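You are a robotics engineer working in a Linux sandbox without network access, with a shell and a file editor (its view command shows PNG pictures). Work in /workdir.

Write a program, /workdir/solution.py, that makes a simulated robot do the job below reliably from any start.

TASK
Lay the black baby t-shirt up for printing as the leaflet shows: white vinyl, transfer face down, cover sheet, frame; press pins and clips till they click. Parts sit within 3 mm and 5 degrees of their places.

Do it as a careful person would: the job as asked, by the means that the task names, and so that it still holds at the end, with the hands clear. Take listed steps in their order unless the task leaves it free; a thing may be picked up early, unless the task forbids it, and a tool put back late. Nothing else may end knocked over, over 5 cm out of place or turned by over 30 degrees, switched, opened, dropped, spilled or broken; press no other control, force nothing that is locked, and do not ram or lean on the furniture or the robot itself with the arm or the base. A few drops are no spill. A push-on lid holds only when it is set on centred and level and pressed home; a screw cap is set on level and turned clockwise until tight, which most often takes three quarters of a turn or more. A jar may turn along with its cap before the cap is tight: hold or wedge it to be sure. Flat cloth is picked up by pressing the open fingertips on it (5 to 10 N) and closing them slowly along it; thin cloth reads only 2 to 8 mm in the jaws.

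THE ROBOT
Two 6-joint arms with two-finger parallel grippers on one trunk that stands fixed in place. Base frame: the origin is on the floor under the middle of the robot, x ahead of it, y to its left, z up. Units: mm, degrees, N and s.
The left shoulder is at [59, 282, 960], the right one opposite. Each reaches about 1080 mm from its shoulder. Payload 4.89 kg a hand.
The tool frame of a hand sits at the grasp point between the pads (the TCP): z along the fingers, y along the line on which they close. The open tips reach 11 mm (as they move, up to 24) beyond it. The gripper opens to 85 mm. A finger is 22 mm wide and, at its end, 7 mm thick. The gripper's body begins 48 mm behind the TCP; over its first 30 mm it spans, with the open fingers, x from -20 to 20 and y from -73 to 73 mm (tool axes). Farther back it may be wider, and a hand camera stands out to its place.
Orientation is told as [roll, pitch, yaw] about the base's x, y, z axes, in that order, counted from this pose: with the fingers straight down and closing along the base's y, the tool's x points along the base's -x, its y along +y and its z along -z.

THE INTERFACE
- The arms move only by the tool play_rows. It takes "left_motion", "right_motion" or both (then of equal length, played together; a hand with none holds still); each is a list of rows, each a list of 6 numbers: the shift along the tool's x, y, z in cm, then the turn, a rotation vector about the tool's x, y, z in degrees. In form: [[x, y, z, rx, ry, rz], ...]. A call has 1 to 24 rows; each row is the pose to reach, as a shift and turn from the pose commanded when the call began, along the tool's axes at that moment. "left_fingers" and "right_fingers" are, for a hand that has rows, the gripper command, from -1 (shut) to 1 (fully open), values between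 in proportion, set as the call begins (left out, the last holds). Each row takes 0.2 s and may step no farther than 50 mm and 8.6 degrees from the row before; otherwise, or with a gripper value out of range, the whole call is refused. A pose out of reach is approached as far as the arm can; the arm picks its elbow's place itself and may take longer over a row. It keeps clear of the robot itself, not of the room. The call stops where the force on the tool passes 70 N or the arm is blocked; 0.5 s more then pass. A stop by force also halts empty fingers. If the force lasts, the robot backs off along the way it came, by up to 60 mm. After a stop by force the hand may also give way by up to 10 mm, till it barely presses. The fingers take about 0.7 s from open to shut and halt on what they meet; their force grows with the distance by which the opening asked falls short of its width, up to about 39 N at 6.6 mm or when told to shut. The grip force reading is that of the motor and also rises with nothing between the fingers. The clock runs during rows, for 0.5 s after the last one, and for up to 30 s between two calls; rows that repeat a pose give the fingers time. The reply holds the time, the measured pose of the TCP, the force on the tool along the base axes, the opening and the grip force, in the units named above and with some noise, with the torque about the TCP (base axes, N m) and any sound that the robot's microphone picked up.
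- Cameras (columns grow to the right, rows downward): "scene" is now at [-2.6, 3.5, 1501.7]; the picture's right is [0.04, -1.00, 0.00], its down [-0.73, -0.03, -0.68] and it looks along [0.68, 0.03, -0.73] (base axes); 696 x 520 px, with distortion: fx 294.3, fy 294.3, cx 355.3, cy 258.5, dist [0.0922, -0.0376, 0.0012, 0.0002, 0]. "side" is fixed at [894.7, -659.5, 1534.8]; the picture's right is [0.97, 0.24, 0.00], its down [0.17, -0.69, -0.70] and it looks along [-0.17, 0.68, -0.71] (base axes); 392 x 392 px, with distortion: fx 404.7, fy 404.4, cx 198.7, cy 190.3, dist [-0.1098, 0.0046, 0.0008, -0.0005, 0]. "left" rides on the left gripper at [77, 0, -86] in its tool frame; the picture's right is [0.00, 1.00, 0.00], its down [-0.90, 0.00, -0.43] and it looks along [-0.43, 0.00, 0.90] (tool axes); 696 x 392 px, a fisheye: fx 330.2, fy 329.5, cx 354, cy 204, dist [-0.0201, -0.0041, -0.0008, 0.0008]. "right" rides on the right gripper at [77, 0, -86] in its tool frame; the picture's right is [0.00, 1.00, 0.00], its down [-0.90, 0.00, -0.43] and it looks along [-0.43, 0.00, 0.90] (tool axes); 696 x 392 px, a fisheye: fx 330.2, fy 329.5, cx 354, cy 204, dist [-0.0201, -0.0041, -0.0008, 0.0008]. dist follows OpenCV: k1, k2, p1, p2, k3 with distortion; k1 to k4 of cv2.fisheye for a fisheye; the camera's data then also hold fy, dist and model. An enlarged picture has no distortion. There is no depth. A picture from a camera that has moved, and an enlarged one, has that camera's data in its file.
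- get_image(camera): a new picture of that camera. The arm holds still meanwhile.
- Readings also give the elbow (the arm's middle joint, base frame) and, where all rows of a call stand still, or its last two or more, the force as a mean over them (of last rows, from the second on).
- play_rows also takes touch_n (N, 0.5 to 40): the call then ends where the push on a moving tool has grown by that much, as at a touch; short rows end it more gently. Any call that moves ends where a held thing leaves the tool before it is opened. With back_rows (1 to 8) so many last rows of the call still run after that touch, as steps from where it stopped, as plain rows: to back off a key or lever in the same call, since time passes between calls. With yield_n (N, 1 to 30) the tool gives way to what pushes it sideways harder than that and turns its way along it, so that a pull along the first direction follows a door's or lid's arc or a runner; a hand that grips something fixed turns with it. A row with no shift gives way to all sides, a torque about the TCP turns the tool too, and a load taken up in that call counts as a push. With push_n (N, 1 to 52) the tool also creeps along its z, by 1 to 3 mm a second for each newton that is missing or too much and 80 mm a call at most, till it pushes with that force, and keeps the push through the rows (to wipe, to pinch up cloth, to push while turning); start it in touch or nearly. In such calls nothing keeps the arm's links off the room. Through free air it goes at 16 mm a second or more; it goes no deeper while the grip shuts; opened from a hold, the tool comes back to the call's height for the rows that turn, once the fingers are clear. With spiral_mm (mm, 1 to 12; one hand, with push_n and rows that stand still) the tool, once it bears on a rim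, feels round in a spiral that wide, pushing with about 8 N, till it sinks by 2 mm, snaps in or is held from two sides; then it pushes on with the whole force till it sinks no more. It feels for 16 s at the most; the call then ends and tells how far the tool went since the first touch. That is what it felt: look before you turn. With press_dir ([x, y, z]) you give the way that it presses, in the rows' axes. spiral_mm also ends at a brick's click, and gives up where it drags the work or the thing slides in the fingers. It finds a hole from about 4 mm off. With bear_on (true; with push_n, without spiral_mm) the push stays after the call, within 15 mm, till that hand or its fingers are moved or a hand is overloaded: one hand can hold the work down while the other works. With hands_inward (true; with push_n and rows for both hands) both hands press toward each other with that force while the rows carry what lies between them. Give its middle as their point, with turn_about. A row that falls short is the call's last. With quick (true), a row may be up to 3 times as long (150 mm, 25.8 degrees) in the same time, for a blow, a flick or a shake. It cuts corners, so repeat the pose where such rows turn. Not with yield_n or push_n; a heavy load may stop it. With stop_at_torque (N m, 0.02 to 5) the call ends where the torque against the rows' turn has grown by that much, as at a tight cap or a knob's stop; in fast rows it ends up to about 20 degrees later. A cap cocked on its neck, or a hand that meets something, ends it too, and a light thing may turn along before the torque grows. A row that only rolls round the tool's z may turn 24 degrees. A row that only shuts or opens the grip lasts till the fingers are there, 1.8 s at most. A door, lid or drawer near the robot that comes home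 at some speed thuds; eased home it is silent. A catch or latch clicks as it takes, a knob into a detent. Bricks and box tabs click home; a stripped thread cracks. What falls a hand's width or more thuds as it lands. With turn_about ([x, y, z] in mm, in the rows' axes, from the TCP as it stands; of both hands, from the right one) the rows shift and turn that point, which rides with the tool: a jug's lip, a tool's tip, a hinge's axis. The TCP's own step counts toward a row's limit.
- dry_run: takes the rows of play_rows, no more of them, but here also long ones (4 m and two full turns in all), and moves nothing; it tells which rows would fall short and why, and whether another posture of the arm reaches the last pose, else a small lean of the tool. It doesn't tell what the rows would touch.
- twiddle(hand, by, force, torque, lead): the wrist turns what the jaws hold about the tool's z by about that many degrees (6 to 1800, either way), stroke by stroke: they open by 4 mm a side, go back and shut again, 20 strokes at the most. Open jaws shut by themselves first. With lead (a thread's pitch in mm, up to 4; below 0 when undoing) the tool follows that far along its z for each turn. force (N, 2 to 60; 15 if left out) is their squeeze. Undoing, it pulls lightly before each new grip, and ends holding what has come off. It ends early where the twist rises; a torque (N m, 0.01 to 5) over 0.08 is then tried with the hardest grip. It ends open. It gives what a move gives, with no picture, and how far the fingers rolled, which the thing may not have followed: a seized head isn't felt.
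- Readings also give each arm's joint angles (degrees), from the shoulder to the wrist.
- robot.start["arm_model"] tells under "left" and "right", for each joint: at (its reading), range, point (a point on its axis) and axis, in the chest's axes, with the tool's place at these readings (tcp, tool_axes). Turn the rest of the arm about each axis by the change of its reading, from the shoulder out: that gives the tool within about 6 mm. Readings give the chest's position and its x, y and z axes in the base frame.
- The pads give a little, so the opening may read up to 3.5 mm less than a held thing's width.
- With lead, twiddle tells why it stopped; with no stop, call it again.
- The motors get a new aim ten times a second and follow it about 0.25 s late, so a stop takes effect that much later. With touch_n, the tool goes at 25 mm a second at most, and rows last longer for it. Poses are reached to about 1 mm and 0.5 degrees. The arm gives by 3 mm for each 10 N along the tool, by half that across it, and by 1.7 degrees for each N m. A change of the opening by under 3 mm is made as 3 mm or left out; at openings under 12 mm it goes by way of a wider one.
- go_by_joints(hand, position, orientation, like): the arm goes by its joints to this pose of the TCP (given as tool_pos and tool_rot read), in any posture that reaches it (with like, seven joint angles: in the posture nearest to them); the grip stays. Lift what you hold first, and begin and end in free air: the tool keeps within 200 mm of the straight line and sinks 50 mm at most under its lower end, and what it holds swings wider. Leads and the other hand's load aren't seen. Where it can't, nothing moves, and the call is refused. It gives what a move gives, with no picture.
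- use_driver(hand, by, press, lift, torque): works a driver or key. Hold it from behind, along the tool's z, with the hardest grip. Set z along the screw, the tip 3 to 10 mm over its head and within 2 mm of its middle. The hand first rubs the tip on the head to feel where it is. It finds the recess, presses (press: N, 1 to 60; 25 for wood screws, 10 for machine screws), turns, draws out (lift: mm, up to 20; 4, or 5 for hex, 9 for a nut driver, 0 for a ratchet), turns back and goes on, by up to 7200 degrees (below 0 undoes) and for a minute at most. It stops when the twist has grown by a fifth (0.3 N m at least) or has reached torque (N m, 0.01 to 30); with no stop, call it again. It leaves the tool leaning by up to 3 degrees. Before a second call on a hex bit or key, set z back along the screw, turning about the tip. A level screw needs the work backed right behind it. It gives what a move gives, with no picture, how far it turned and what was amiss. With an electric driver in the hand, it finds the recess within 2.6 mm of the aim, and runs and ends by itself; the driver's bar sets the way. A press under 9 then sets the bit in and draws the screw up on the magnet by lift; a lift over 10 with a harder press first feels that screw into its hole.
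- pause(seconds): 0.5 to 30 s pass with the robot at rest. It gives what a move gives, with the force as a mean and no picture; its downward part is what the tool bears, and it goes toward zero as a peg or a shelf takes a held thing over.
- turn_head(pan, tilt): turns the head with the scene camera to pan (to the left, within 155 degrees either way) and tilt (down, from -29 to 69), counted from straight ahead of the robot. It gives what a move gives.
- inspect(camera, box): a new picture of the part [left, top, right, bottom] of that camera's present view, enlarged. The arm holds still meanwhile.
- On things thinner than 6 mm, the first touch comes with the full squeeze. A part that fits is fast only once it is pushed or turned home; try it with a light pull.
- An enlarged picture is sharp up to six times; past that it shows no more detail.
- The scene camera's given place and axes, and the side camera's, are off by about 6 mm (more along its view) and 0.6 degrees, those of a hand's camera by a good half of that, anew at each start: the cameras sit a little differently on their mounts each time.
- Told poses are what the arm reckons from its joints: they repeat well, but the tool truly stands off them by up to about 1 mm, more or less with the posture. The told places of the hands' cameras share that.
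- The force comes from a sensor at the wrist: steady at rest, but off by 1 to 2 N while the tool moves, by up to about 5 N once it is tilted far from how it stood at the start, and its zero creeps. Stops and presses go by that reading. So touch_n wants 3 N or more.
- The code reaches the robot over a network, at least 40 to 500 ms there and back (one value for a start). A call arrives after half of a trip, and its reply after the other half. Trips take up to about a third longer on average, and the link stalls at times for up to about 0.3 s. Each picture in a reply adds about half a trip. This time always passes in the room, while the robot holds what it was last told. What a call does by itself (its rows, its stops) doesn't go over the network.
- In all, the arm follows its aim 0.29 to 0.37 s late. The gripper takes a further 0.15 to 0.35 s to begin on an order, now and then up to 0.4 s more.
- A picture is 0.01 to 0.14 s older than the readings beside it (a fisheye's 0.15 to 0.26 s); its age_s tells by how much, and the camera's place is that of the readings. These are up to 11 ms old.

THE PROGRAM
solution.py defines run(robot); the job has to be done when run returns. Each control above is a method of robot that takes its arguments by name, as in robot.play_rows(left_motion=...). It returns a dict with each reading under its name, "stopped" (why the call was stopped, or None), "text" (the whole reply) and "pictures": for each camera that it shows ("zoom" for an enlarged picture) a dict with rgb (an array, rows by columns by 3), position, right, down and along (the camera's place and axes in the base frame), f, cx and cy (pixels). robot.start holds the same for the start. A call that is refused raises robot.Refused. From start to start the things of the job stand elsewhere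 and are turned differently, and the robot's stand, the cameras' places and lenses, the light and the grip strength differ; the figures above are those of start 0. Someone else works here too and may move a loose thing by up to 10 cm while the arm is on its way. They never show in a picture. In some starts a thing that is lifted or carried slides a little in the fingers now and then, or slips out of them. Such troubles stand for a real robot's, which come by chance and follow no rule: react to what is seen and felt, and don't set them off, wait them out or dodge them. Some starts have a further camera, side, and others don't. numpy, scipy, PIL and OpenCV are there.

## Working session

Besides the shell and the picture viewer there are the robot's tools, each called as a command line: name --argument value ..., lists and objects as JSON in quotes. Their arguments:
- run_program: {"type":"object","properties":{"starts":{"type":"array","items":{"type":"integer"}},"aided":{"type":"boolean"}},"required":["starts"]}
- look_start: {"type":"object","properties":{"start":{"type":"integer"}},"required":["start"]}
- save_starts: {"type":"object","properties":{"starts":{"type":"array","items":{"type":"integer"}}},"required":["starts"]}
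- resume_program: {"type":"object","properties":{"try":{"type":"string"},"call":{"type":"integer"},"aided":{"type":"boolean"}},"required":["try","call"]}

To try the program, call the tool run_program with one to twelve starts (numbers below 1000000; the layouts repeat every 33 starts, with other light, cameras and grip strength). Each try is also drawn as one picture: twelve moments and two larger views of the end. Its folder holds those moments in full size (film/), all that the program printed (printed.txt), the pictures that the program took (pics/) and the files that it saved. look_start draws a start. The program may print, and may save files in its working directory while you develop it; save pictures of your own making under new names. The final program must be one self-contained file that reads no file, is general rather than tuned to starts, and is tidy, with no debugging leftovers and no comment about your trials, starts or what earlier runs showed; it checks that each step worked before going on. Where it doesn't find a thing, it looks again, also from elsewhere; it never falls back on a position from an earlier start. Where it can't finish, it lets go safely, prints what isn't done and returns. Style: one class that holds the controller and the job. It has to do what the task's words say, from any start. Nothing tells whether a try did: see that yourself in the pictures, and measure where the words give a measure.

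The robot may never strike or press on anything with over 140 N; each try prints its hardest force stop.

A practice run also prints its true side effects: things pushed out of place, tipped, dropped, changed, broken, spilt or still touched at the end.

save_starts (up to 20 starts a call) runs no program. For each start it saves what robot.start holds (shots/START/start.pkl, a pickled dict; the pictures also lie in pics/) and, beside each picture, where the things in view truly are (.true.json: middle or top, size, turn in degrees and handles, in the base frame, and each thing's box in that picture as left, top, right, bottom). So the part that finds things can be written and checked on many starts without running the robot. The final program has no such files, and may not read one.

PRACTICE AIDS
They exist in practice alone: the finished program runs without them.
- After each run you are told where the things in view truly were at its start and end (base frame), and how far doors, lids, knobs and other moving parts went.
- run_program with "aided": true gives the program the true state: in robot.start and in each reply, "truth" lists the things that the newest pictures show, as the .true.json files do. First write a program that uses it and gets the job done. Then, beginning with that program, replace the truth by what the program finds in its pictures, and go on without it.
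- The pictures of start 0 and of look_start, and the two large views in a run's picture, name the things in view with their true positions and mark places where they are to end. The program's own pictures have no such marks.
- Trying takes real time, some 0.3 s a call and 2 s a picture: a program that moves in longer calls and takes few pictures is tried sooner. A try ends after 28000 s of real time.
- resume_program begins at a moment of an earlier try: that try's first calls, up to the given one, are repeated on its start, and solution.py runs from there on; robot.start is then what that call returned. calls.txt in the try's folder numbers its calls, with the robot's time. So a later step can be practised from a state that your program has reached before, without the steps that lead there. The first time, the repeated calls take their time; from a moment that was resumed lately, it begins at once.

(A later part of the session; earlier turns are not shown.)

```bash
cd /workdir && cut -c1-200 /tmp/p2.txt; python3 strip.py solution.py && cp solution.py final_v3.py && cp -r src src_bak8 && diff final_v2.py final_v3.py; python3 -c "
import random
r=random.SystemRandom(); s=[]
done={29,9,18,24,25,19,7,1,16,23,13,32}
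while len(s)<12:
    n=r.randrange(1000,999999)
    if n%33 not in {x%33 for x in s}|(done-{9}) and (s or n%33==9): s.append(n)
print(s,[x%33 for x in s])"
```

```text
16 OK pad:lay:r40/w3/c22 pin 1:shift:l-0/w13/c2 shirt:shift:l0/w3/c3(6s) 25s
17 OK pin 1:shift:l-0/w47/c35/out6 shirt:drag:l48/w0/c13/out180(8s) shirt:lay:r-40/w3/c20 25s
18 OK pin 2:shift:l-0/w13/c1 shirt:drag:l12/w0/c9/out192 shirt:drag:l0/w0/c1/out96 shirt:lay:r40/w3/c20 clip 3:lay:r-10/w16/c24/out4 22s
19 OK pin 1:shift:l-0/w13/c1 pin 2:shift:r0/w13/c3 shirt:drag:l-12/w0/c3/out144 21s
20 OK pad:lay:l24/w3/c20 shirt:shift:l-8/w36/c27(6s) 19s
21 OK pin 1:shift:l-30/w47/c33 pin 2:lay:l-35/w8/c20 15s
22 OK pad:shift:l-16/w26/c14 pin 1:shift:l-20/w13/c5 pin 2:shift:l-0/w13/c8 shirt:drag:l36/w0/c7/out180 shirt:drag:l0/w0/c1/out84 clip 1:lay:l0/w16/c22/out2 28s
23 OK pin 2:shift:l-0/w8/c22/out6 shirt:shift:l-16/w3/c9(6s) 22s
24 OK pin 1:shift:l-25/w47/c36 pin 2:shift:l-0/w8/c20 shirt:drag:l36/w0/c6/out168 shirt:drag:l0/w0/c1/out72 clip 2:lay:l-20/w16/c18 clip 3:lay:r-10/w16/c24/out4 26s
25 OK pad:shift:l0/w26/c10/out6 pin 1:lay:r50/w8/c22/out18 shirt:drag:l12/w0/c14/out96 24s
26 OK pin 1:shift:r-20/w47/c29 clip 1:shift:l0/w16/c1(8s) shirt:drag:l39/w0/c33/out172 shirt:drag:l12/w0/c8/out76 shirt:shift:l-16/w36/c14(7s) clip 4:lay:r-10/w16/c23/out2 39s
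27 OK pad:shift:l0/w3/c1/out8 pin 1:shift:l-0/w13/c3 pin 2:shift:r-20/w47/c30 shirt:drag:l48/w0/c20/out133 shirt:shift:l-16/w36/c18(7s) 28s
28 OK shirt:drag:l12/w0/c10/out182(5s) shirt:drag:l0/w0/c1/out84 shirt:shift:l0/w3/c1(7s) clip 3:lay:l10/w16/c23/out2 32s
29 OK shirt:drag:l36/w0/c13/out160 shirt:drag:l-24/w0/c5/out73 shirt:shift:l0/w3/c7(6s) clip 1:lay:l-10/w16/c28/out6 28s
30 OK pad:lay:r32/w3/c19 pin 1:shift:l-0/w13/c1 shirt:drag:l48/w0/c24/out134 shirt:shift:l8/w3/c5(7s) 24s
31 OK pin 1:shift:l-0/w13/c1 pin 2:shift:l-0/w13/c3/out6 shirt:drag:l36/w0/c5/out240 shirt:shift:l48/w36/c33(7s) 30s
unused members []
undefined members []
undefined in look {'HANDS'}
undefined in lying_grip {'PIN_LENGTH'}
undefined in slides {'dijkstra', 'coo_matrix'}
no doc ['__init__', 'level', 'apply', 'raised', 'yaw_of', 'tilt_of', 'rod', 'kind', 'opening', 'force', 'set_fingers', 'tones', 'grown']
2311 lines
79a80
>     HELD_PUSH, FULL_PUSH = 30.0, 50.0  # N: on a part between the fingers, where more may cock it, and on its top
1561c1562,1563
<         costs = self.ease(hold.hand, tools, hold.opening, clutter, self.lifts(name))
---
>         costs = np.max([self.ease(hold.hand, tools, opening, clutter, self.lifts(name))
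>                         for opening in (hold.width, hold.opening)], axis=0)
2094,2096c2096,2098
<     def press(self, hand, seat, rim):
<         """Presses ever harder toward a height of the hand, but only lightly above the rim's; True at a click."""
<         zero, self.heard = self.force(hand)[2], ""
---
>     def press(self, hand, seat, rim, most):
>         """Presses ever harder toward a height of the hand till a click, but only lightly above the rim's height."""
>         zero = self.force(hand)[2]
2100c2102
<                 if self.clicked() or push > (16 if height > rim else 50) or height < seat - 3.5:
---
>                 if self.clicked() or push > (16 if height > rim else most) or height < seat - 3.5:
2103d2104
<         return self.clicked()
2106c2107
<         """Whether the microphone has picked up a click since the press began."""
---
>         """Whether the microphone has picked up a click since the part was brought to its place."""
2110c2111
<         """Feels for the place of the held pin or clip, home at this tool pose, and presses; True at a click."""
---
>         """Feels for the place of the held pin or clip, which is home at this tool pose, and presses it in."""
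2119,2121c2120,2122
<             clicked = self.press(hand, tool[2, 3], rim)
<             if clicked or self.tool(hand)[2, 3] < rim:
<                 return clicked
---
>             self.press(hand, tool[2, 3], rim, self.HELD_PUSH)
>             if self.clicked() or self.tool(hand)[2, 3] < rim:
>                 return
2130c2131
<         place = self.reckoned(hand, goal)
---
>         place, self.heard = self.reckoned(hand, goal), ""
2134c2135
<             clicked = self.insert(self.carry_pose(place), entry)
---
>             self.insert(self.carry_pose(place), entry)
2140d2140
<             clicked = False
2143,2144c2143,2172
<         if not clicked and not self.press_on_top(name, entry):
<             raise self.Setback(f"the {name} did not click")
---
>         for _ in range(2):
>             if self.kind(name) == "pin" and not self.clicked():
>                 self.straighten(name)
>             if self.clicked() or self.press_on_top(name, entry):
>                 return
>         raise self.Setback(f"the {name} did not click")
> 
>     def reach_over(self, name, grips, height):
>         """Brings a hand to a height over the easiest of some grips on a part in its place; returns hold and pose."""
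>         holds = self.holds(name, grips, self.things[name], self.clutter(name), self.lifts(name))
>         if not holds:
>             raise self.Setback(f"no hand gets at the {name}")
>         hand, grip, opening = holds[0][1:4]
>         tool = self.reckoned(hand, self.things[name]) @ grip
>         self.travel(hand, self.raised(tool, self.HOVER), opening)
>         self.line(hand, self.raised(tool, height))
>         self.settle(hand, self.raised(tool, height))
>         return holds[0], tool
> 
>     def straighten(self, name):
>         """Sets a pin upright in its hole by shutting the fingers on it from above, one way and then crosswise."""
>         yaws = range(0, 360, 15)
>         for _ in range(2):
>             grips = [self.Hold(0.0, None, self.tool_pose((0, 0, 27), yaw), 30.0, 8.0) for yaw in yaws]
>             hold, tool = self.reach_over(name, grips, 32)
>             if not self.feel(hold.hand, tool):
>                 self.set_fingers(hold.hand, 0.0)
>                 self.set_fingers(hold.hand, hold.opening)
>             self.rise(hold.hand, self.HOVER)
>             yaws = self.yaw_of(hold.grip @ self.DOWN) + np.array([-90, 90])
2147c2175
<         """Presses the shut fingertips on a pin or clip that should stand in its place; True if it is home."""
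---
>         """Presses the shut fingertips on a pin or clip that stands in its place; True if it clicks or is right down."""
2151,2162c2179,2184
<         for hold in self.holds(name, tips, self.things[name], self.clutter(name), self.lifts(name))[:1]:
<             hand = hold.hand
<             tool = self.reckoned(hand, self.things[name]) @ hold.grip
<             self.travel(hand, self.raised(tool, self.HOVER), 0.0)
<             self.line(hand, self.raised(tool, 18))
<             self.settle(hand, self.raised(tool, 18))
<             zero = self.force(hand)[2]
<             home = self.press(hand, tool[2, 3], tool[2, 3] + entry - 2.5)
<             home |= self.force(hand)[2] - zero > 45 and abs(self.tool(hand)[2, 3] - tool[2, 3]) < 2.5
<             self.rise(hand, self.HOVER)
<             return home
<         return False
---
>         hold, tool = self.reach_over(name, tips, 18)
>         hand, zero = hold.hand, self.force(hold.hand)[2]
>         self.press(hand, tool[2, 3], tool[2, 3] + entry - 2.5, self.FULL_PUSH)
>         down = self.force(hand)[2] - zero > self.FULL_PUSH - 5 and -3 < self.tool(hand)[2, 3] - tool[2, 3] < 1
>         self.rise(hand, self.HOVER)
>         return down or self.clicked()
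2278c2300
<             print("The shirt is laid up; pins and clips have clicked home.")
---
>             print("The shirt is laid up; pins and clips are pressed home.")
[924867, 492948, 485964, 772831, 704171, 578215, 82818, 9815, 371430, 908132, 640690, 609355] [9, 27, 6, 4, 17, 22, 21, 14, 15, 5, 28, 10]
```

run_program --starts '[924867,492948,485964,772831,704171,578215,82818,9815,371430,908132,640690,609355]'

```text
start 924867: the program ran to its end; ended at 1157 s after 549 calls; force stops 0; side effects: none; picture: runs/048_start924867/film.png
truly, at the start (base frame, mm): silicone pad middle [777.0, 102.0, 732.0], turned 102.0 degrees; black baby t-shirt middle [1006.0, 163.0, 735.0], turned -88.0 degrees; white vinyl sheet middle [836.0, -272.0, 729.0], turned -88.0 degrees; sunrise transfer card middle [974.0, -276.0, 729.0], turned -92.0 degrees; brown cover sheet middle [690.0, -293.0, 729.0], turned -85.0 degrees; hold-down frame middle [956.0, -52.0, 732.0], turned -82.0 degrees; register pin middle [621.0, -117.0, 726.0], turned -12.0 degrees; register pin middle [667.0, -64.0, 726.0], turned -31.0 degrees; push clip middle [851.0, 215.0, 729.0], turned -130.0 degrees; push clip middle [731.0, 222.0, 729.0], turned 106.0 degrees; push clip middle [628.0, -173.0, 729.0], turned 40.0 degrees; push clip middle [634.0, 68.0, 729.0], turned -79.0 degrees; pin block middle [650.0, 165.0, 727.0], turned -90.0 degrees; grooved post middle [900.0, -482.0, 802.0], turned -90.0 degrees; microfibre cloth middle [782.0, 502.0, 903.0], its own corners [[658.0, 372.0, 903.0], [902.0, 376.0, 904.0], [900.0, 623.0, 903.0], [657.0, 619.0, 904.0]], 100% lying open; grooved post middle [962.0, -482.0, 802.0], turned -90.0 degrees
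truly, at the end (base frame, mm): silicone pad middle [806.0, -51.0, 755.0], turned -90.0 degrees; black baby t-shirt middle [811.0, -51.0, 764.0], turned -90.0 degrees; white vinyl sheet middle [772.0, -50.0, 771.0], turned -90.0 degrees; sunrise transfer card middle [773.0, -50.0, 772.0], turned -90.0 degrees; brown cover sheet middle [772.0, -50.0, 773.0], turned -90.0 degrees; hold-down frame middle [781.0, -51.0, 777.0], turned -90.0 degrees; register pin middle [782.0, 23.0, 756.0], turned -147.0 degrees; register pin middle [782.0, -123.0, 756.0], turned -90.0 degrees; push clip middle [739.0, 42.0, 778.0], turned -114.0 degrees; push clip middle [825.0, -142.0, 778.0], turned 77.0 degrees; push clip middle [739.0, -142.0, 778.0], turned 86.0 degrees; push clip middle [825.0, 42.0, 778.0], turned -19.0 degrees; microfibre cloth middle [782.0, 502.0, 903.0], its own corners [[658.0, 372.0, 903.0], [902.0, 376.0, 904.0], [900.0, 623.0, 903.0], [657.0, 619.0, 904.0]], 100% lying open
truly, parts that move: right double base unit door turns from 0 (shut) to 108 (open) degrees: 0 at the start, 0 to 0 on the way, 0 at the end
Looking again, since the frame left the fingers.
The shirt is laid up; pins and clips are pressed home.

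start 492948: the program ran to its end; ended at 1226 s after 548 calls; force stops 0; side effects: none; picture: runs/048_start492948/film.png
truly, at the start (base frame, mm): silicone pad middle [777.0, 115.0, 732.0], turned -86.0 degrees; black baby t-shirt middle [1030.0, 182.0, 735.0], turned 19.0 degrees; white vinyl sheet middle [836.0, -272.0, 729.0], turned -88.0 degrees; sunrise transfer card middle [980.0, -272.0, 729.0], turned -91.0 degrees; brown cover sheet middle [695.0, -268.0, 729.0], turned -85.0 degrees; hold-down frame middle [952.0, -60.0, 732.0], turned -99.0 degrees; register pin middle [870.0, 235.0, 726.0], turned 69.0 degrees; register pin middle [679.0, 264.0, 726.0], turned -4.0 degrees; push clip middle [656.0, 80.0, 729.0], turned -158.0 degrees; push clip middle [808.0, 230.0, 729.0], turned 104.0 degrees; push clip middle [661.0, -91.0, 729.0], turned 13.0 degrees; push clip middle [690.0, -35.0, 729.0], turned 11.0 degrees; pin block middle [650.0, 165.0, 727.0], turned -90.0 degrees; microfibre cloth middle [782.0, 502.0, 903.0], its own corners [[658.0, 372.0, 903.0], [902.0, 376.0, 904.0], [900.0, 623.0, 903.0], [657.0, 619.0, 904.0]], 100% lying open
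truly, at the end (base frame, mm): silicone pad middle [807.0, -51.0, 755.0], turned -90.0 degrees; black baby t-shirt middle [811.0, -50.0, 764.0], turned -90.0 degrees; white vinyl sheet middle [773.0, -49.0, 771.0], turned -90.0 degrees; sunrise transfer card middle [773.0, -50.0, 772.0], turned -90.0 degrees; brown cover sheet middle [772.0, -50.0, 773.0], turned -90.0 degrees; hold-down frame middle [782.0, -50.0, 777.0], turned -90.0 degrees; register pin middle [782.0, 23.0, 756.0], turned 176.0 degrees; register pin middle [782.0, -123.0, 756.0], turned -127.0 degrees; push clip middle [739.0, -142.0, 778.0], turned 82.0 degrees; push clip middle [825.0, 42.0, 778.0], turned 29.0 degrees; push clip middle [739.0, 42.0, 778.0], turned 134.0 degrees; push clip middle [825.0, -142.0, 778.0], turned -48.0 degrees; microfibre cloth middle [782.0, 502.0, 903.0], its own corners [[658.0, 372.0, 903.0], [902.0, 376.0, 904.0], [900.0, 623.0, 903.0], [657.0, 619.0, 904.0]], 100% lying open
truly, parts that move: right double base unit door turns from 0 (shut) to 108 (open) degrees: 0 at the start, 0 to 0 on the way, 0 at the end; small spray bottle trigger turns from 0 (shut) to 20 (open) degrees: -0 at the start, -0 to -0 on the way, -0 at the end
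The shirt is laid up; pins and clips are pressed home.

start 485964: the program ran to its end; ended at 1322 s after 564 calls; force stops 0; side effects: none; picture: runs/048_start485964/film.png
truly, at the start (base frame, mm): silicone pad middle [757.0, 123.0, 732.0], turned -86.0 degrees; black baby t-shirt middle [965.0, 117.0, 735.0], turned -94.0 degrees; white vinyl sheet middle [781.0, -314.0, 729.0], turned -90.0 degrees; sunrise transfer card middle [924.0, -308.0, 729.0], turned -98.0 degrees; brown cover sheet middle [642.0, -326.0, 729.0], turned -94.0 degrees; hold-down frame middle [901.0, -96.0, 732.0], turned -92.0 degrees; register pin middle [653.0, -61.0, 726.0], turned 98.0 degrees; register pin middle [738.0, 16.0, 726.0], turned -21.0 degrees; push clip middle [647.0, -178.0, 729.0], turned 70.0 degrees; push clip middle [632.0, 193.0, 729.0], turned -51.0 degrees; push clip middle [610.0, -92.0, 729.0], turned -34.0 degrees; push clip middle [613.0, -28.0, 729.0], turned 29.0 degrees; microfibre cloth middle [732.0, 452.0, 903.0], its own corners [[608.0, 322.0, 903.0], [852.0, 326.0, 904.0], [850.0, 573.0, 903.0], [607.0, 569.0, 904.0]], 100% lying open; sponge middle [910.0, 340.0, 916.0]; pin block middle [600.0, 115.0, 727.0], turned -90.0 degrees; grooved post middle [850.0, -532.0, 802.0], turned -90.0 degrees
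truly, at the end (base frame, mm): silicone pad middle [756.0, -100.0, 755.0], turned -90.0 degrees; black baby t-shirt middle [760.0, -99.0, 764.0], turned -90.0 degrees; white vinyl sheet middle [722.0, -100.0, 771.0], turned -90.0 degrees; sunrise transfer card middle [722.0, -101.0, 772.0], turned -90.0 degrees; brown cover sheet middle [722.0, -100.0, 773.0], turned -90.0 degrees; hold-down frame middle [732.0, -99.0, 777.0], turned 90.0 degrees; register pin middle [732.0, -27.0, 756.0], turned 139.0 degrees; register pin middle [732.0, -173.0, 756.0], turned -78.0 degrees; push clip middle [689.0, -192.0, 778.0], turned 10.0 degrees; push clip middle [689.0, -8.0, 778.0], turned -67.0 degrees; push clip middle [775.0, -8.0, 778.0], turned -152.0 degrees; push clip middle [775.0, -192.0, 778.0], turned -92.0 degrees; microfibre cloth middle [732.0, 452.0, 903.0], its own corners [[608.0, 322.0, 903.0], [852.0, 326.0, 904.0], [850.0, 573.0, 903.0], [607.0, 569.0, 904.0]], 100% lying open
truly, parts that move: right double base unit door turns from 0 (shut) to 108 (open) degrees: 0 at the start, 0 to 0 on the way, 0 at the end
Looking again, since the pin 1 left the fingers.
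Looking again, since the shirt is not where it was.
The shirt is laid up; pins and clips are pressed home.

start 772831: the program ran to its end; ended at 1335 s after 604 calls; force stops 0; side effects: none; picture: runs/048_start772831/film.png
truly, at the start (base frame, mm): silicone pad middle [754.0, 142.0, 732.0], turned -176.0 degrees; black baby t-shirt middle [949.0, 178.0, 735.0], turned 5.0 degrees; white vinyl sheet middle [790.0, -258.0, 729.0], turned -85.0 degrees; sunrise transfer card middle [930.0, -272.0, 729.0], turned -91.0 degrees; brown cover sheet middle [645.0, -281.0, 729.0], turned -88.0 degrees; hold-down frame middle [898.0, -50.0, 732.0], turned -94.0 degrees; register pin middle [633.0, -61.0, 726.0], turned 48.0 degrees; register pin middle [638.0, 100.0, 726.0], turned -123.0 degrees; push clip middle [609.0, 252.0, 729.0], turned 96.0 degrees; push clip middle [585.0, 95.0, 729.0], turned 112.0 degrees; push clip middle [604.0, -141.0, 729.0], turned -12.0 degrees; push clip middle [557.0, -188.0, 729.0], turned 36.0 degrees; pin block middle [600.0, 165.0, 727.0], turned -90.0 degrees; grooved post middle [850.0, -482.0, 802.0], turned -90.0 degrees; grooved post middle [912.0, -482.0, 802.0], turned -90.0 degrees; mountain panel middle [849.0, -585.0, 795.0], turned -90.0 degrees
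truly, at the end (base frame, mm): silicone pad middle [757.0, -49.0, 755.0], turned -90.0 degrees; black baby t-shirt middle [761.0, -50.0, 764.0], turned -90.0 degrees; white vinyl sheet middle [722.0, -49.0, 771.0], turned -90.0 degrees; sunrise transfer card middle [723.0, -50.0, 772.0], turned -90.0 degrees; brown cover sheet middle [722.0, -51.0, 773.0], turned -90.0 degrees; hold-down frame middle [732.0, -50.0, 777.0], turned -90.0 degrees; register pin middle [732.0, 23.0, 756.0], turned -170.0 degrees; register pin middle [732.0, -123.0, 756.0], turned -91.0 degrees; push clip middle [775.0, -142.0, 778.0], turned -129.0 degrees; push clip middle [775.0, 42.0, 778.0], turned -54.0 degrees; push clip middle [689.0, 42.0, 778.0], turned -57.0 degrees; push clip middle [689.0, -142.0, 778.0], turned -159.0 degrees; microfibre cloth middle [732.0, 502.0, 903.0], its own corners [[608.0, 372.0, 903.0], [852.0, 376.0, 904.0], [850.0, 623.0, 903.0], [607.0, 619.0, 904.0]], 100% lying open; pin block middle [600.0, 165.0, 727.0], turned -90.0 degrees
truly, parts that move: right double base unit door turns from 0 (shut) to 108 (open) degrees: 0 at the start, 0 to 0 on the way, 0 at the end
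Looking again, since the pin 1 does not find its place.
Looking again, since the pin 1 left the fingers.
Looking again, since the shirt left the fingers.
Looking again, since the shirt is not where it was.
The shirt is laid up; pins and clips are pressed home.

start 704171: the program ran to its end; ended at 960 s after 458 calls; force stops 0; side effects: none; picture: runs/048_start704171/film.png
truly, at the start (base frame, mm): silicone pad middle [784.0, 137.0, 732.0], turned -88.0 degrees; black baby t-shirt middle [1003.0, 189.0, 735.0], turned -146.0 degrees; white vinyl sheet middle [787.0, -287.0, 729.0], turned -87.0 degrees; sunrise transfer card middle [930.0, -272.0, 729.0], turned -91.0 degrees; brown cover sheet middle [637.0, -255.0, 729.0], turned -85.0 degrees; hold-down frame middle [913.0, -63.0, 732.0], turned -84.0 degrees; register pin middle [656.0, -61.0, 726.0], turned -84.0 degrees; register pin middle [587.0, -94.0, 726.0], turned 70.0 degrees; push clip middle [585.0, 10.0, 729.0], turned 126.0 degrees; push clip middle [709.0, 261.0, 729.0], turned 45.0 degrees; push clip middle [658.0, 167.0, 729.0], turned -13.0 degrees; push clip middle [664.0, 70.0, 729.0], turned 120.0 degrees; microfibre cloth middle [732.0, 502.0, 903.0], its own corners [[608.0, 372.0, 903.0], [852.0, 376.0, 904.0], [850.0, 623.0, 903.0], [607.0, 619.0, 904.0]], 100% lying open; sponge middle [910.0, 390.0, 916.0]; grooved post middle [850.0, -482.0, 802.0], turned -90.0 degrees; pin block middle [600.0, 165.0, 727.0], turned -90.0 degrees
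truly, at the end (base frame, mm): silicone pad middle [757.0, -49.0, 755.0], turned -90.0 degrees; black baby t-shirt middle [761.0, -50.0, 764.0], turned -90.0 degrees; white vinyl sheet middle [723.0, -50.0, 771.0], turned -90.0 degrees; sunrise transfer card middle [723.0, -50.0, 772.0], turned -90.0 degrees; brown cover sheet middle [722.0, -50.0, 773.0], turned -90.0 degrees; hold-down frame middle [733.0, -50.0, 777.0], turned -90.0 degrees; register pin middle [732.0, 23.0, 756.0], turned -108.0 degrees; register pin middle [732.0, -123.0, 756.0], turned -91.0 degrees; push clip middle [689.0, -142.0, 778.0], turned 156.0 degrees; push clip middle [775.0, -142.0, 778.0], turned -136.0 degrees; push clip middle [689.0, 42.0, 778.0], turned 15.0 degrees; push clip middle [775.0, 42.0, 778.0], turned -119.0 degrees; microfibre cloth middle [732.0, 502.0, 903.0], its own corners [[608.0, 372.0, 903.0], [852.0, 376.0, 904.0], [850.0, 623.0, 903.0], [607.0, 619.0, 904.0]], 100% lying open; pin block middle [600.0, 165.0, 727.0], turned -90.0 degrees
truly, parts that move: right double base unit door turns from 0 (shut) to 108 (open) degrees: 0 at the start, 0 to 0 on the way, 0 at the end
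The shirt is laid up; pins and clips are pressed home.

start 578215: the program ran to its end; ended at 1545 s after 603 calls; force stops 0; side effects: none; picture: runs/048_start578215/film.png
truly, at the start (base frame, mm): silicone pad middle [788.0, 321.0, 732.0], turned 7.0 degrees; black baby t-shirt middle [1021.0, 311.0, 735.0], turned -86.0 degrees; white vinyl sheet middle [839.0, -116.0, 729.0], turned -90.0 degrees; sunrise transfer card middle [975.0, -118.0, 729.0], turned -90.0 degrees; brown cover sheet middle [686.0, -113.0, 729.0], turned -81.0 degrees; hold-down frame middle [965.0, 96.0, 732.0], turned -98.0 degrees; register pin middle [622.0, 405.0, 726.0], turned 109.0 degrees; register pin middle [673.0, 397.0, 726.0], turned 45.0 degrees; push clip middle [701.0, 39.0, 729.0], turned -131.0 degrees; push clip middle [666.0, 188.0, 729.0], turned -92.0 degrees; push clip middle [681.0, 80.0, 729.0], turned 155.0 degrees; push clip middle [615.0, 29.0, 729.0], turned -157.0 degrees; pin block middle [650.0, 315.0, 727.0], turned -90.0 degrees; microfibre cloth middle [782.0, 652.0, 903.0], its own corners [[658.0, 522.0, 903.0], [902.0, 526.0, 904.0], [900.0, 773.0, 903.0], [657.0, 769.0, 904.0]], 100% lying open
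truly, at the end (base frame, mm): silicone pad middle [806.0, 101.0, 755.0], turned -90.0 degrees; black baby t-shirt middle [810.0, 99.0, 764.0], turned -90.0 degrees; white vinyl sheet middle [772.0, 100.0, 771.0], turned -90.0 degrees; sunrise transfer card middle [773.0, 99.0, 772.0], turned -90.0 degrees; brown cover sheet middle [772.0, 100.0, 773.0], turned -90.0 degrees; hold-down frame middle [782.0, 101.0, 777.0], turned -90.0 degrees; register pin middle [782.0, 173.0, 756.0], turned -164.0 degrees; register pin middle [782.0, 27.0, 756.0], turned -75.0 degrees; push clip middle [825.0, 8.0, 778.0], turned 140.0 degrees; push clip middle [739.0, 8.0, 778.0], turned -151.0 degrees; push clip middle [739.0, 192.0, 778.0], turned 155.0 degrees; push clip middle [825.0, 192.0, 778.0], turned 173.0 degrees; pin block middle [650.0, 315.0, 727.0], turned -90.0 degrees
truly, parts that move: small spray bottle trigger turns from 0 (shut) to 20 (open) degrees: -0 at the start, -0 to -0 on the way, -0 at the end; right double base unit door turns from 0 (shut) to 108 (open) degrees: 0 at the start, 0 to 0 on the way, 0 at the end
Looking again, since the pin 2 left the fingers.
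Looking again, since the pin 2 left the fingers.
Looking again, since the shirt is not where it was.
Looking again, since the shirt left the fingers.
The shirt is laid up; pins and clips are pressed home.

start 82818: the program ran to its end; ended at 1133 s after 454 calls; force stops 0; side effects: none; picture: runs/048_start82818/film.png
truly, at the start (base frame, mm): silicone pad middle [746.0, 122.0, 732.0], turned -99.0 degrees; black baby t-shirt middle [953.0, 132.0, 735.0], turned -167.0 degrees; white vinyl sheet middle [781.0, -325.0, 729.0], turned -100.0 degrees; sunrise transfer card middle [930.0, -322.0, 729.0], turned -91.0 degrees; brown cover sheet middle [627.0, -335.0, 729.0], turned -89.0 degrees; hold-down frame middle [901.0, -97.0, 732.0], turned -77.0 degrees; register pin middle [810.0, 225.0, 726.0], turned -166.0 degrees; register pin middle [608.0, -164.0, 726.0], turned 17.0 degrees; push clip middle [621.0, -45.0, 729.0], turned 129.0 degrees; push clip middle [579.0, -221.0, 729.0], turned -52.0 degrees; push clip middle [613.0, -7.0, 729.0], turned -158.0 degrees; push clip middle [575.0, -105.0, 729.0], turned 11.0 degrees; pin block middle [600.0, 115.0, 727.0], turned -90.0 degrees; microfibre cloth middle [732.0, 452.0, 903.0], its own corners [[608.0, 322.0, 903.0], [852.0, 326.0, 904.0], [850.0, 573.0, 903.0], [607.0, 569.0, 904.0]], 100% lying open; sponge middle [910.0, 340.0, 916.0]
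truly, at the end (base frame, mm): silicone pad middle [756.0, -100.0, 755.0], turned -90.0 degrees; black baby t-shirt middle [761.0, -99.0, 764.0], turned -90.0 degrees; white vinyl sheet middle [723.0, -100.0, 771.0], turned -90.0 degrees; sunrise transfer card middle [723.0, -100.0, 772.0], turned -90.0 degrees; brown cover sheet middle [722.0, -100.0, 773.0], turned -90.0 degrees; hold-down frame middle [732.0, -99.0, 777.0], turned 90.0 degrees; register pin middle [732.0, -27.0, 756.0], turned 133.0 degrees; register pin middle [732.0, -173.0, 756.0], turned -103.0 degrees; push clip middle [689.0, -8.0, 778.0], turned 9.0 degrees; push clip middle [775.0, -192.0, 778.0], turned -83.0 degrees; push clip middle [689.0, -192.0, 778.0], turned -98.0 degrees; push clip middle [775.0, -8.0, 778.0], turned -141.0 degrees; microfibre cloth middle [732.0, 452.0, 903.0], its own corners [[608.0, 322.0, 903.0], [852.0, 326.0, 904.0], [850.0, 573.0, 903.0], [607.0, 569.0, 904.0]], 100% lying open
truly, parts that move: small spray bottle trigger turns from 0 (shut) to 20 (open) degrees: -0 at the start, -0 to -0 on the way, -0 at the end
Looking again, since the clip 2 is not where it was.
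The shirt is laid up; pins and clips are pressed home.

start 9815: the program ran to its end; ended at 894 s after 452 calls; force stops 0; side effects: none; picture: runs/048_start9815/film.png
truly, at the start (base frame, mm): silicone pad middle [763.0, 155.0, 732.0], turned -89.0 degrees; black baby t-shirt middle [981.0, 201.0, 735.0], turned 129.0 degrees; white vinyl sheet middle [845.0, -278.0, 729.0], turned -89.0 degrees; sunrise transfer card middle [980.0, -272.0, 729.0], turned -91.0 degrees; brown cover sheet middle [670.0, -281.0, 729.0], turned -90.0 degrees; hold-down frame middle [938.0, -65.0, 732.0], turned -94.0 degrees; register pin middle [661.0, 61.0, 726.0], turned -178.0 degrees; register pin middle [646.0, -42.0, 726.0], turned -154.0 degrees; push clip middle [756.0, -202.0, 729.0], turned -5.0 degrees; push clip middle [714.0, 61.0, 729.0], turned 151.0 degrees; push clip middle [696.0, -101.0, 729.0], turned -60.0 degrees; push clip middle [778.0, -163.0, 729.0], turned -133.0 degrees; microfibre cloth middle [782.0, 502.0, 903.0], its own corners [[658.0, 372.0, 903.0], [902.0, 376.0, 904.0], [900.0, 623.0, 903.0], [657.0, 619.0, 904.0]], 100% lying open; sponge middle [960.0, 390.0, 916.0]; pin block middle [650.0, 165.0, 727.0], turned -90.0 degrees; small spray bottle middle [1100.0, 420.0, 1012.0], turned -90.0 degrees
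truly, at the end (base frame, mm): silicone pad middle [807.0, -51.0, 755.0], turned -90.0 degrees; black baby t-shirt middle [811.0, -51.0, 764.0], turned -90.0 degrees; white vinyl sheet middle [772.0, -51.0, 771.0], turned -90.0 degrees; sunrise transfer card middle [773.0, -51.0, 772.0], turned -90.0 degrees; brown cover sheet middle [773.0, -50.0, 773.0], turned -90.0 degrees; hold-down frame middle [782.0, -50.0, 777.0], turned -90.0 degrees; register pin middle [782.0, -123.0, 756.0], turned -93.0 degrees; register pin middle [782.0, 23.0, 756.0], turned -147.0 degrees; push clip middle [825.0, -142.0, 778.0], turned 25.0 degrees; push clip middle [739.0, 42.0, 778.0], turned 91.0 degrees; push clip middle [825.0, 42.0, 778.0], turned 13.0 degrees; push clip middle [739.0, -142.0, 778.0], turned 47.0 degrees; microfibre cloth middle [782.0, 502.0, 903.0], its own corners [[658.0, 372.0, 903.0], [902.0, 376.0, 904.0], [900.0, 623.0, 903.0], [657.0, 619.0, 904.0]], 100% lying open
truly, parts that move: small spray bottle trigger turns from 0 (shut) to 20 (open) degrees: -0 at the start, -0 to -0 on the way, -0 at the end
Looking again, since the fingers missed the cover.
The shirt is laid up; pins and clips are pressed home.

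start 371430: the program ran to its end; ended at 1045 s after 495 calls; force stops 0; side effects: none; picture: runs/048_start371430/film.png
truly, at the start (base frame, mm): silicone pad middle [720.0, 207.0, 732.0], turned -86.0 degrees; black baby t-shirt middle [984.0, 250.0, 735.0], turned -84.0 degrees; white vinyl sheet middle [786.0, -222.0, 729.0], turned -88.0 degrees; sunrise transfer card middle [926.0, -222.0, 729.0], turned -87.0 degrees; brown cover sheet middle [647.0, -212.0, 729.0], turned -89.0 degrees; hold-down frame middle [889.0, 20.0, 732.0], turned -87.0 degrees; register pin middle [621.0, -41.0, 726.0], turned 98.0 degrees; register pin middle [741.0, 119.0, 726.0], turned 180.0 degrees; push clip middle [828.0, 313.0, 729.0], turned 20.0 degrees; push clip middle [574.0, 12.0, 729.0], turned 65.0 degrees; push clip middle [605.0, 87.0, 729.0], turned 60.0 degrees; push clip middle [604.0, 284.0, 729.0], turned -30.0 degrees; pin block middle [600.0, 215.0, 727.0], turned -90.0 degrees; microfibre cloth middle [732.0, 552.0, 903.0], its own corners [[608.0, 422.0, 903.0], [852.0, 426.0, 904.0], [850.0, 673.0, 903.0], [607.0, 669.0, 904.0]], 100% lying open; grooved post middle [850.0, -432.0, 802.0], turned -90.0 degrees; sponge middle [910.0, 440.0, 916.0]
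truly, at the end (base frame, mm): silicone pad middle [757.0, -1.0, 755.0], turned -90.0 degrees; black baby t-shirt middle [761.0, 1.0, 764.0], turned -90.0 degrees; white vinyl sheet middle [723.0, 1.0, 771.0], turned -90.0 degrees; sunrise transfer card middle [722.0, 0.0, 772.0], turned -90.0 degrees; brown cover sheet middle [722.0, -1.0, 773.0], turned -90.0 degrees; hold-down frame middle [732.0, -1.0, 777.0], turned 90.0 degrees; register pin middle [732.0, -73.0, 756.0], turned -91.0 degrees; register pin middle [732.0, 73.0, 756.0], turned -105.0 degrees; push clip middle [775.0, -92.0, 778.0], turned 80.0 degrees; push clip middle [689.0, -92.0, 778.0], turned -25.0 degrees; push clip middle [689.0, 92.0, 778.0], turned 105.0 degrees; push clip middle [775.0, 92.0, 778.0], turned -121.0 degrees; microfibre cloth middle [732.0, 552.0, 903.0], its own corners [[608.0, 422.0, 903.0], [852.0, 426.0, 904.0], [850.0, 673.0, 903.0], [607.0, 669.0, 904.0]], 100% lying open; pin block middle [600.0, 215.0, 727.0], turned -90.0 degrees
truly, parts that move: small spray bottle trigger turns from 0 (shut) to 20 (open) degrees: -0 at the start, -0 to -0 on the way, -0 at the end; right double base unit door turns from 0 (shut) to 108 (open) degrees: 0 at the start, 0 to 0 on the way, 0 at the end
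The shirt is laid up; pins and clips are pressed home.

start 908132: the program ran to its end; ended at 1016 s after 461 calls; force stops 0; side effects: none; picture: runs/048_start908132/film.png
truly, at the start (base frame, mm): silicone pad middle [732.0, 145.0, 732.0], turned -88.0 degrees; black baby t-shirt middle [990.0, 186.0, 735.0], turned 126.0 degrees; white vinyl sheet middle [778.0, -281.0, 729.0], turned -91.0 degrees; sunrise transfer card middle [930.0, -272.0, 729.0], turned -91.0 degrees; brown cover sheet middle [635.0, -223.0, 729.0], turned -94.0 degrees; hold-down frame middle [918.0, -60.0, 732.0], turned -96.0 degrees; register pin middle [848.0, 191.0, 726.0], turned -90.0 degrees; register pin middle [748.0, 262.0, 726.0], turned 103.0 degrees; push clip middle [617.0, 244.0, 729.0], turned 98.0 degrees; push clip middle [597.0, 79.0, 729.0], turned -105.0 degrees; push clip middle [694.0, 237.0, 729.0], turned -29.0 degrees; push clip middle [613.0, 12.0, 729.0], turned -140.0 degrees; pin block middle [600.0, 165.0, 727.0], turned -90.0 degrees; microfibre cloth middle [732.0, 502.0, 903.0], its own corners [[608.0, 372.0, 903.0], [852.0, 376.0, 904.0], [850.0, 623.0, 903.0], [607.0, 619.0, 904.0]], 100% lying open; sponge middle [910.0, 390.0, 916.0]
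truly, at the end (base frame, mm): silicone pad middle [757.0, -49.0, 755.0], turned -90.0 degrees; black baby t-shirt middle [761.0, -50.0, 764.0], turned -90.0 degrees; white vinyl sheet middle [723.0, -51.0, 772.0], turned -90.0 degrees; sunrise transfer card middle [723.0, -50.0, 773.0], turned -90.0 degrees; brown cover sheet middle [722.0, -50.0, 774.0], turned -90.0 degrees; hold-down frame middle [732.0, -50.0, 777.0], turned 90.0 degrees; register pin middle [732.0, -123.0, 756.0], turned -93.0 degrees; register pin middle [732.0, 23.0, 757.0], turned -143.0 degrees; push clip middle [689.0, 42.0, 778.0], turned 68.0 degrees; push clip middle [775.0, -142.0, 778.0], turned -139.0 degrees; push clip middle [689.0, -142.0, 778.0], turned -44.0 degrees; push clip middle [775.0, 42.0, 778.0], turned -170.0 degrees; microfibre cloth middle [732.0, 502.0, 903.0], its own corners [[608.0, 372.0, 903.0], [852.0, 376.0, 904.0], [850.0, 623.0, 903.0], [607.0, 619.0, 904.0]], 100% lying open; pin block middle [600.0, 165.0, 727.0], turned -90.0 degrees
truly, parts that move: small spray bottle trigger turns from 0 (shut) to 20 (open) degrees: -0 at the start, -0 to -0 on the way, -0 at the end; right double base unit door turns from 0 (shut) to 108 (open) degrees: 0 at the start, 0 to 0 on the way, 0 at the end
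Looking again, since the frame is not where it was.
The shirt is laid up; pins and clips are pressed home.

start 640690: the program ran to its end; ended at 1136 s after 536 calls; force stops 0; side effects: none; picture: runs/048_start640690/film.png
truly, at the start (base frame, mm): silicone pad middle [772.0, 142.0, 732.0], turned -177.0 degrees; black baby t-shirt middle [986.0, 127.0, 735.0], turned -86.0 degrees; white vinyl sheet middle [815.0, -324.0, 729.0], turned -88.0 degrees; sunrise transfer card middle [969.0, -327.0, 729.0], turned -90.0 degrees; brown cover sheet middle [673.0, -328.0, 729.0], turned -91.0 degrees; hold-down frame middle [965.0, -95.0, 732.0], turned -100.0 degrees; register pin middle [640.0, -45.0, 726.0], turned -70.0 degrees; register pin middle [615.0, 49.0, 726.0], turned 119.0 degrees; push clip middle [643.0, 128.0, 729.0], turned -120.0 degrees; push clip middle [639.0, 201.0, 729.0], turned 163.0 degrees; push clip middle [809.0, 13.0, 729.0], turned 135.0 degrees; push clip middle [690.0, -42.0, 729.0], turned 62.0 degrees; pin block middle [660.0, 55.0, 727.0], turned -95.0 degrees; microfibre cloth middle [782.0, 452.0, 903.0], its own corners [[658.0, 322.0, 903.0], [902.0, 326.0, 904.0], [900.0, 573.0, 903.0], [657.0, 569.0, 904.0]], 100% lying open; sponge middle [960.0, 340.0, 916.0]
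truly, at the end (base frame, mm): silicone pad middle [807.0, -99.0, 755.0], turned -90.0 degrees; black baby t-shirt middle [811.0, -100.0, 764.0], turned -90.0 degrees; white vinyl sheet middle [773.0, -100.0, 771.0], turned -90.0 degrees; sunrise transfer card middle [772.0, -101.0, 772.0], turned -90.0 degrees; brown cover sheet middle [773.0, -101.0, 773.0], turned -90.0 degrees; hold-down frame middle [782.0, -100.0, 777.0], turned -90.0 degrees; register pin middle [782.0, -173.0, 756.0], turned -90.0 degrees; register pin middle [782.0, -27.0, 756.0], turned -65.0 degrees; push clip middle [825.0, -192.0, 778.0], turned -150.0 degrees; push clip middle [825.0, -8.0, 778.0], turned 148.0 degrees; push clip middle [739.0, -192.0, 778.0], turned 180.0 degrees; push clip middle [739.0, -8.0, 778.0], turned -29.0 degrees; microfibre cloth middle [782.0, 452.0, 903.0], its own corners [[658.0, 322.0, 903.0], [902.0, 326.0, 904.0], [900.0, 573.0, 903.0], [657.0, 569.0, 904.0]], 100% lying open
truly, parts that move: right double base unit door turns from 0 (shut) to 108 (open) degrees: 0 at the start, 0 to 0 on the way, 0 at the end
Looking again, since the pin 2 left the fingers.
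Looking again, since the pin 2 left the fingers.
The shirt is laid up; pins and clips are pressed home.

start 609355: the program ran to its end; ended at 1163 s after 529 calls; force stops 0; side effects: none; picture: runs/048_start609355/film.png
truly, at the start (base frame, mm): silicone pad middle [727.0, 267.0, 732.0], turned -92.0 degrees; black baby t-shirt middle [925.0, 282.0, 735.0], turned -93.0 degrees; white vinyl sheet middle [771.0, -152.0, 729.0], turned -85.0 degrees; sunrise transfer card middle [919.0, -190.0, 729.0], turned -87.0 degrees; brown cover sheet middle [627.0, -188.0, 729.0], turned -87.0 degrees; hold-down frame middle [915.0, 33.0, 732.0], turned 89.0 degrees; register pin middle [740.0, 175.0, 726.0], turned -82.0 degrees; register pin middle [596.0, 347.0, 726.0], turned 136.0 degrees; push clip middle [762.0, 381.0, 729.0], turned 21.0 degrees; push clip middle [654.0, 114.0, 729.0], turned -105.0 degrees; push clip middle [579.0, 42.0, 729.0], turned -125.0 degrees; push clip middle [581.0, 121.0, 729.0], turned -26.0 degrees; microfibre cloth middle [732.0, 602.0, 903.0], its own corners [[608.0, 472.0, 903.0], [852.0, 476.0, 904.0], [850.0, 723.0, 903.0], [607.0, 719.0, 904.0]], 100% lying open; pin block middle [600.0, 265.0, 727.0], turned -90.0 degrees; sponge middle [910.0, 490.0, 916.0]
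truly, at the end (base frame, mm): silicone pad middle [757.0, 51.0, 755.0], turned -90.0 degrees; black baby t-shirt middle [761.0, 49.0, 764.0], turned -90.0 degrees; white vinyl sheet middle [722.0, 50.0, 771.0], turned -90.0 degrees; sunrise transfer card middle [723.0, 50.0, 772.0], turned -90.0 degrees; brown cover sheet middle [722.0, 49.0, 773.0], turned -90.0 degrees; hold-down frame middle [733.0, 50.0, 777.0], turned 90.0 degrees; register pin middle [732.0, 123.0, 756.0], turned -101.0 degrees; register pin middle [732.0, -23.0, 756.0], turned -100.0 degrees; push clip middle [689.0, 142.0, 778.0], turned -68.0 degrees; push clip middle [775.0, 142.0, 778.0], turned -150.0 degrees; push clip middle [689.0, -42.0, 778.0], turned -50.0 degrees; push clip middle [775.0, -42.0, 778.0], turned -72.0 degrees; microfibre cloth middle [732.0, 602.0, 903.0], its own corners [[608.0, 472.0, 903.0], [852.0, 476.0, 904.0], [850.0, 723.0, 903.0], [607.0, 719.0, 904.0]], 100% lying open; pin block middle [600.0, 265.0, 727.0], turned -90.0 degrees
truly, parts that move: right double base unit door turns from 0 (shut) to 108 (open) degrees: 0 at the start, 0 to 0 on the way, 0 at the end; small spray bottle trigger turns from 0 (shut) to 20 (open) degrees: -0 at the start, -0 to -0 on the way, -0 at the end
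Looking again, since the pin 2 left the fingers.
The shirt is laid up; pins and clips are pressed home.
```

```bash
cd /workdir && md5sum solution.py final_v3.py && wc -l solution.py && python3 -c "import ast;ast.parse(open('solution.py').read());print('ok')" && grep -n "^class \|^def \|^import \|^from " solution.py && grep -n "open(\|truth\|imwrite\|np.load\|pickle" solution.py; ls runs | tail -14
```

```text
151e29577cda4b70097b96056c8dc119  solution.py
151e29577cda4b70097b96056c8dc119  final_v3.py
2310 solution.py
ok
7:import collections
8:import contextlib
9:import functools
10:import itertools
11:import re
13:import cv2
14:import numpy as np
15:from scipy.sparse import coo_matrix
16:from scipy.sparse.csgraph import dijkstra
17:from scipy.spatial import cKDTree
18:from scipy.spatial.transform import Rotation
21:class LayUp:
2309:def run(robot):
046_start407658
047_start407658
048_start371430
048_start485964
048_start492948
048_start578215
048_start609355
048_start640690
048_start704171
048_start772831
048_start82818
048_start908132
048_start924867
048_start9815
```

View /workdir/runs/048_start908132/film.png

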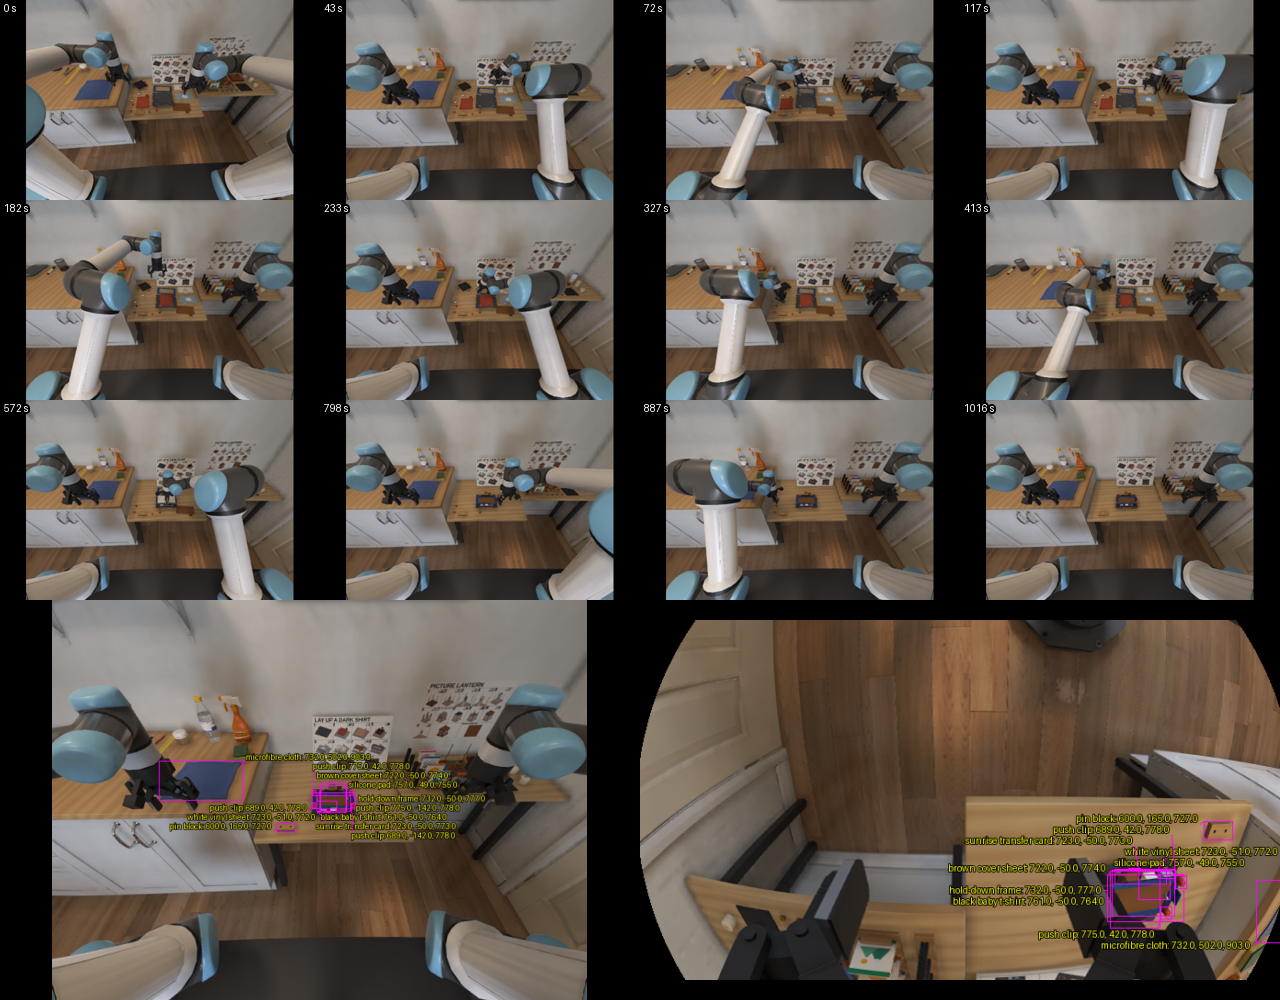

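```bash
cd /workdir && ls runs/048_start908132 && cat runs/048_start908132/printed.txt | head -60; echo ----; for d in runs/048_start*; do echo $d $(grep -ic "click" $d/calls.txt) $(grep -ic "click" $d/printed.txt); done; head -5 runs/048_start908132/calls.txt | cut -c1-300; grep -n -i "click" solution.py
```

```text
calls.txt
film
film.png
pics
printed.txt
solution.py
Looking again, since the frame is not where it was.
The shirt is laid up; pins and clips are pressed home.
----
runs/048_start371430 0 0
runs/048_start485964 0 0
runs/048_start492948 0 0
runs/048_start578215 0 0
runs/048_start609355 0 0
runs/048_start640690 0 0
runs/048_start704171 0 0
runs/048_start772831 0 0
runs/048_start82818 0 0
runs/048_start908132 0 0
runs/048_start924867 0 0
runs/048_start9815 0 0
1 1.4 s play_rows
2 3.1 s play_rows
3 6.4 s play_rows
4 9.5 s play_rows
5 10.6 s turn_head
2097:        """Presses ever harder toward a height of the hand till a click, but only lightly above the rim's height."""
2102:                if self.clicked() or push > (16 if height > rim else most) or height < seat - 3.5:
2106:    def clicked(self):
2107:        """Whether the microphone has picked up a click since the part was brought to its place."""
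2108:        return re.search(r"heard:.*(snap|click)", self.heard) is not None
2121:            if self.clicked() or self.tool(hand)[2, 3] < rim:
2128:        """Sets the held pin into its hole or clip onto its post, where it may also drop, and presses till it clicks."""
2144:            if self.kind(name) == "pin" and not self.clicked():
2146:            if self.clicked() or self.press_on_top(name, entry):
2148:        raise self.Setback(f"the {name} did not click")
2175:        """Presses the shut fingertips on a pin or clip that stands in its place; True if it clicks or is right down."""
2184:        return down or self.clicked()
```

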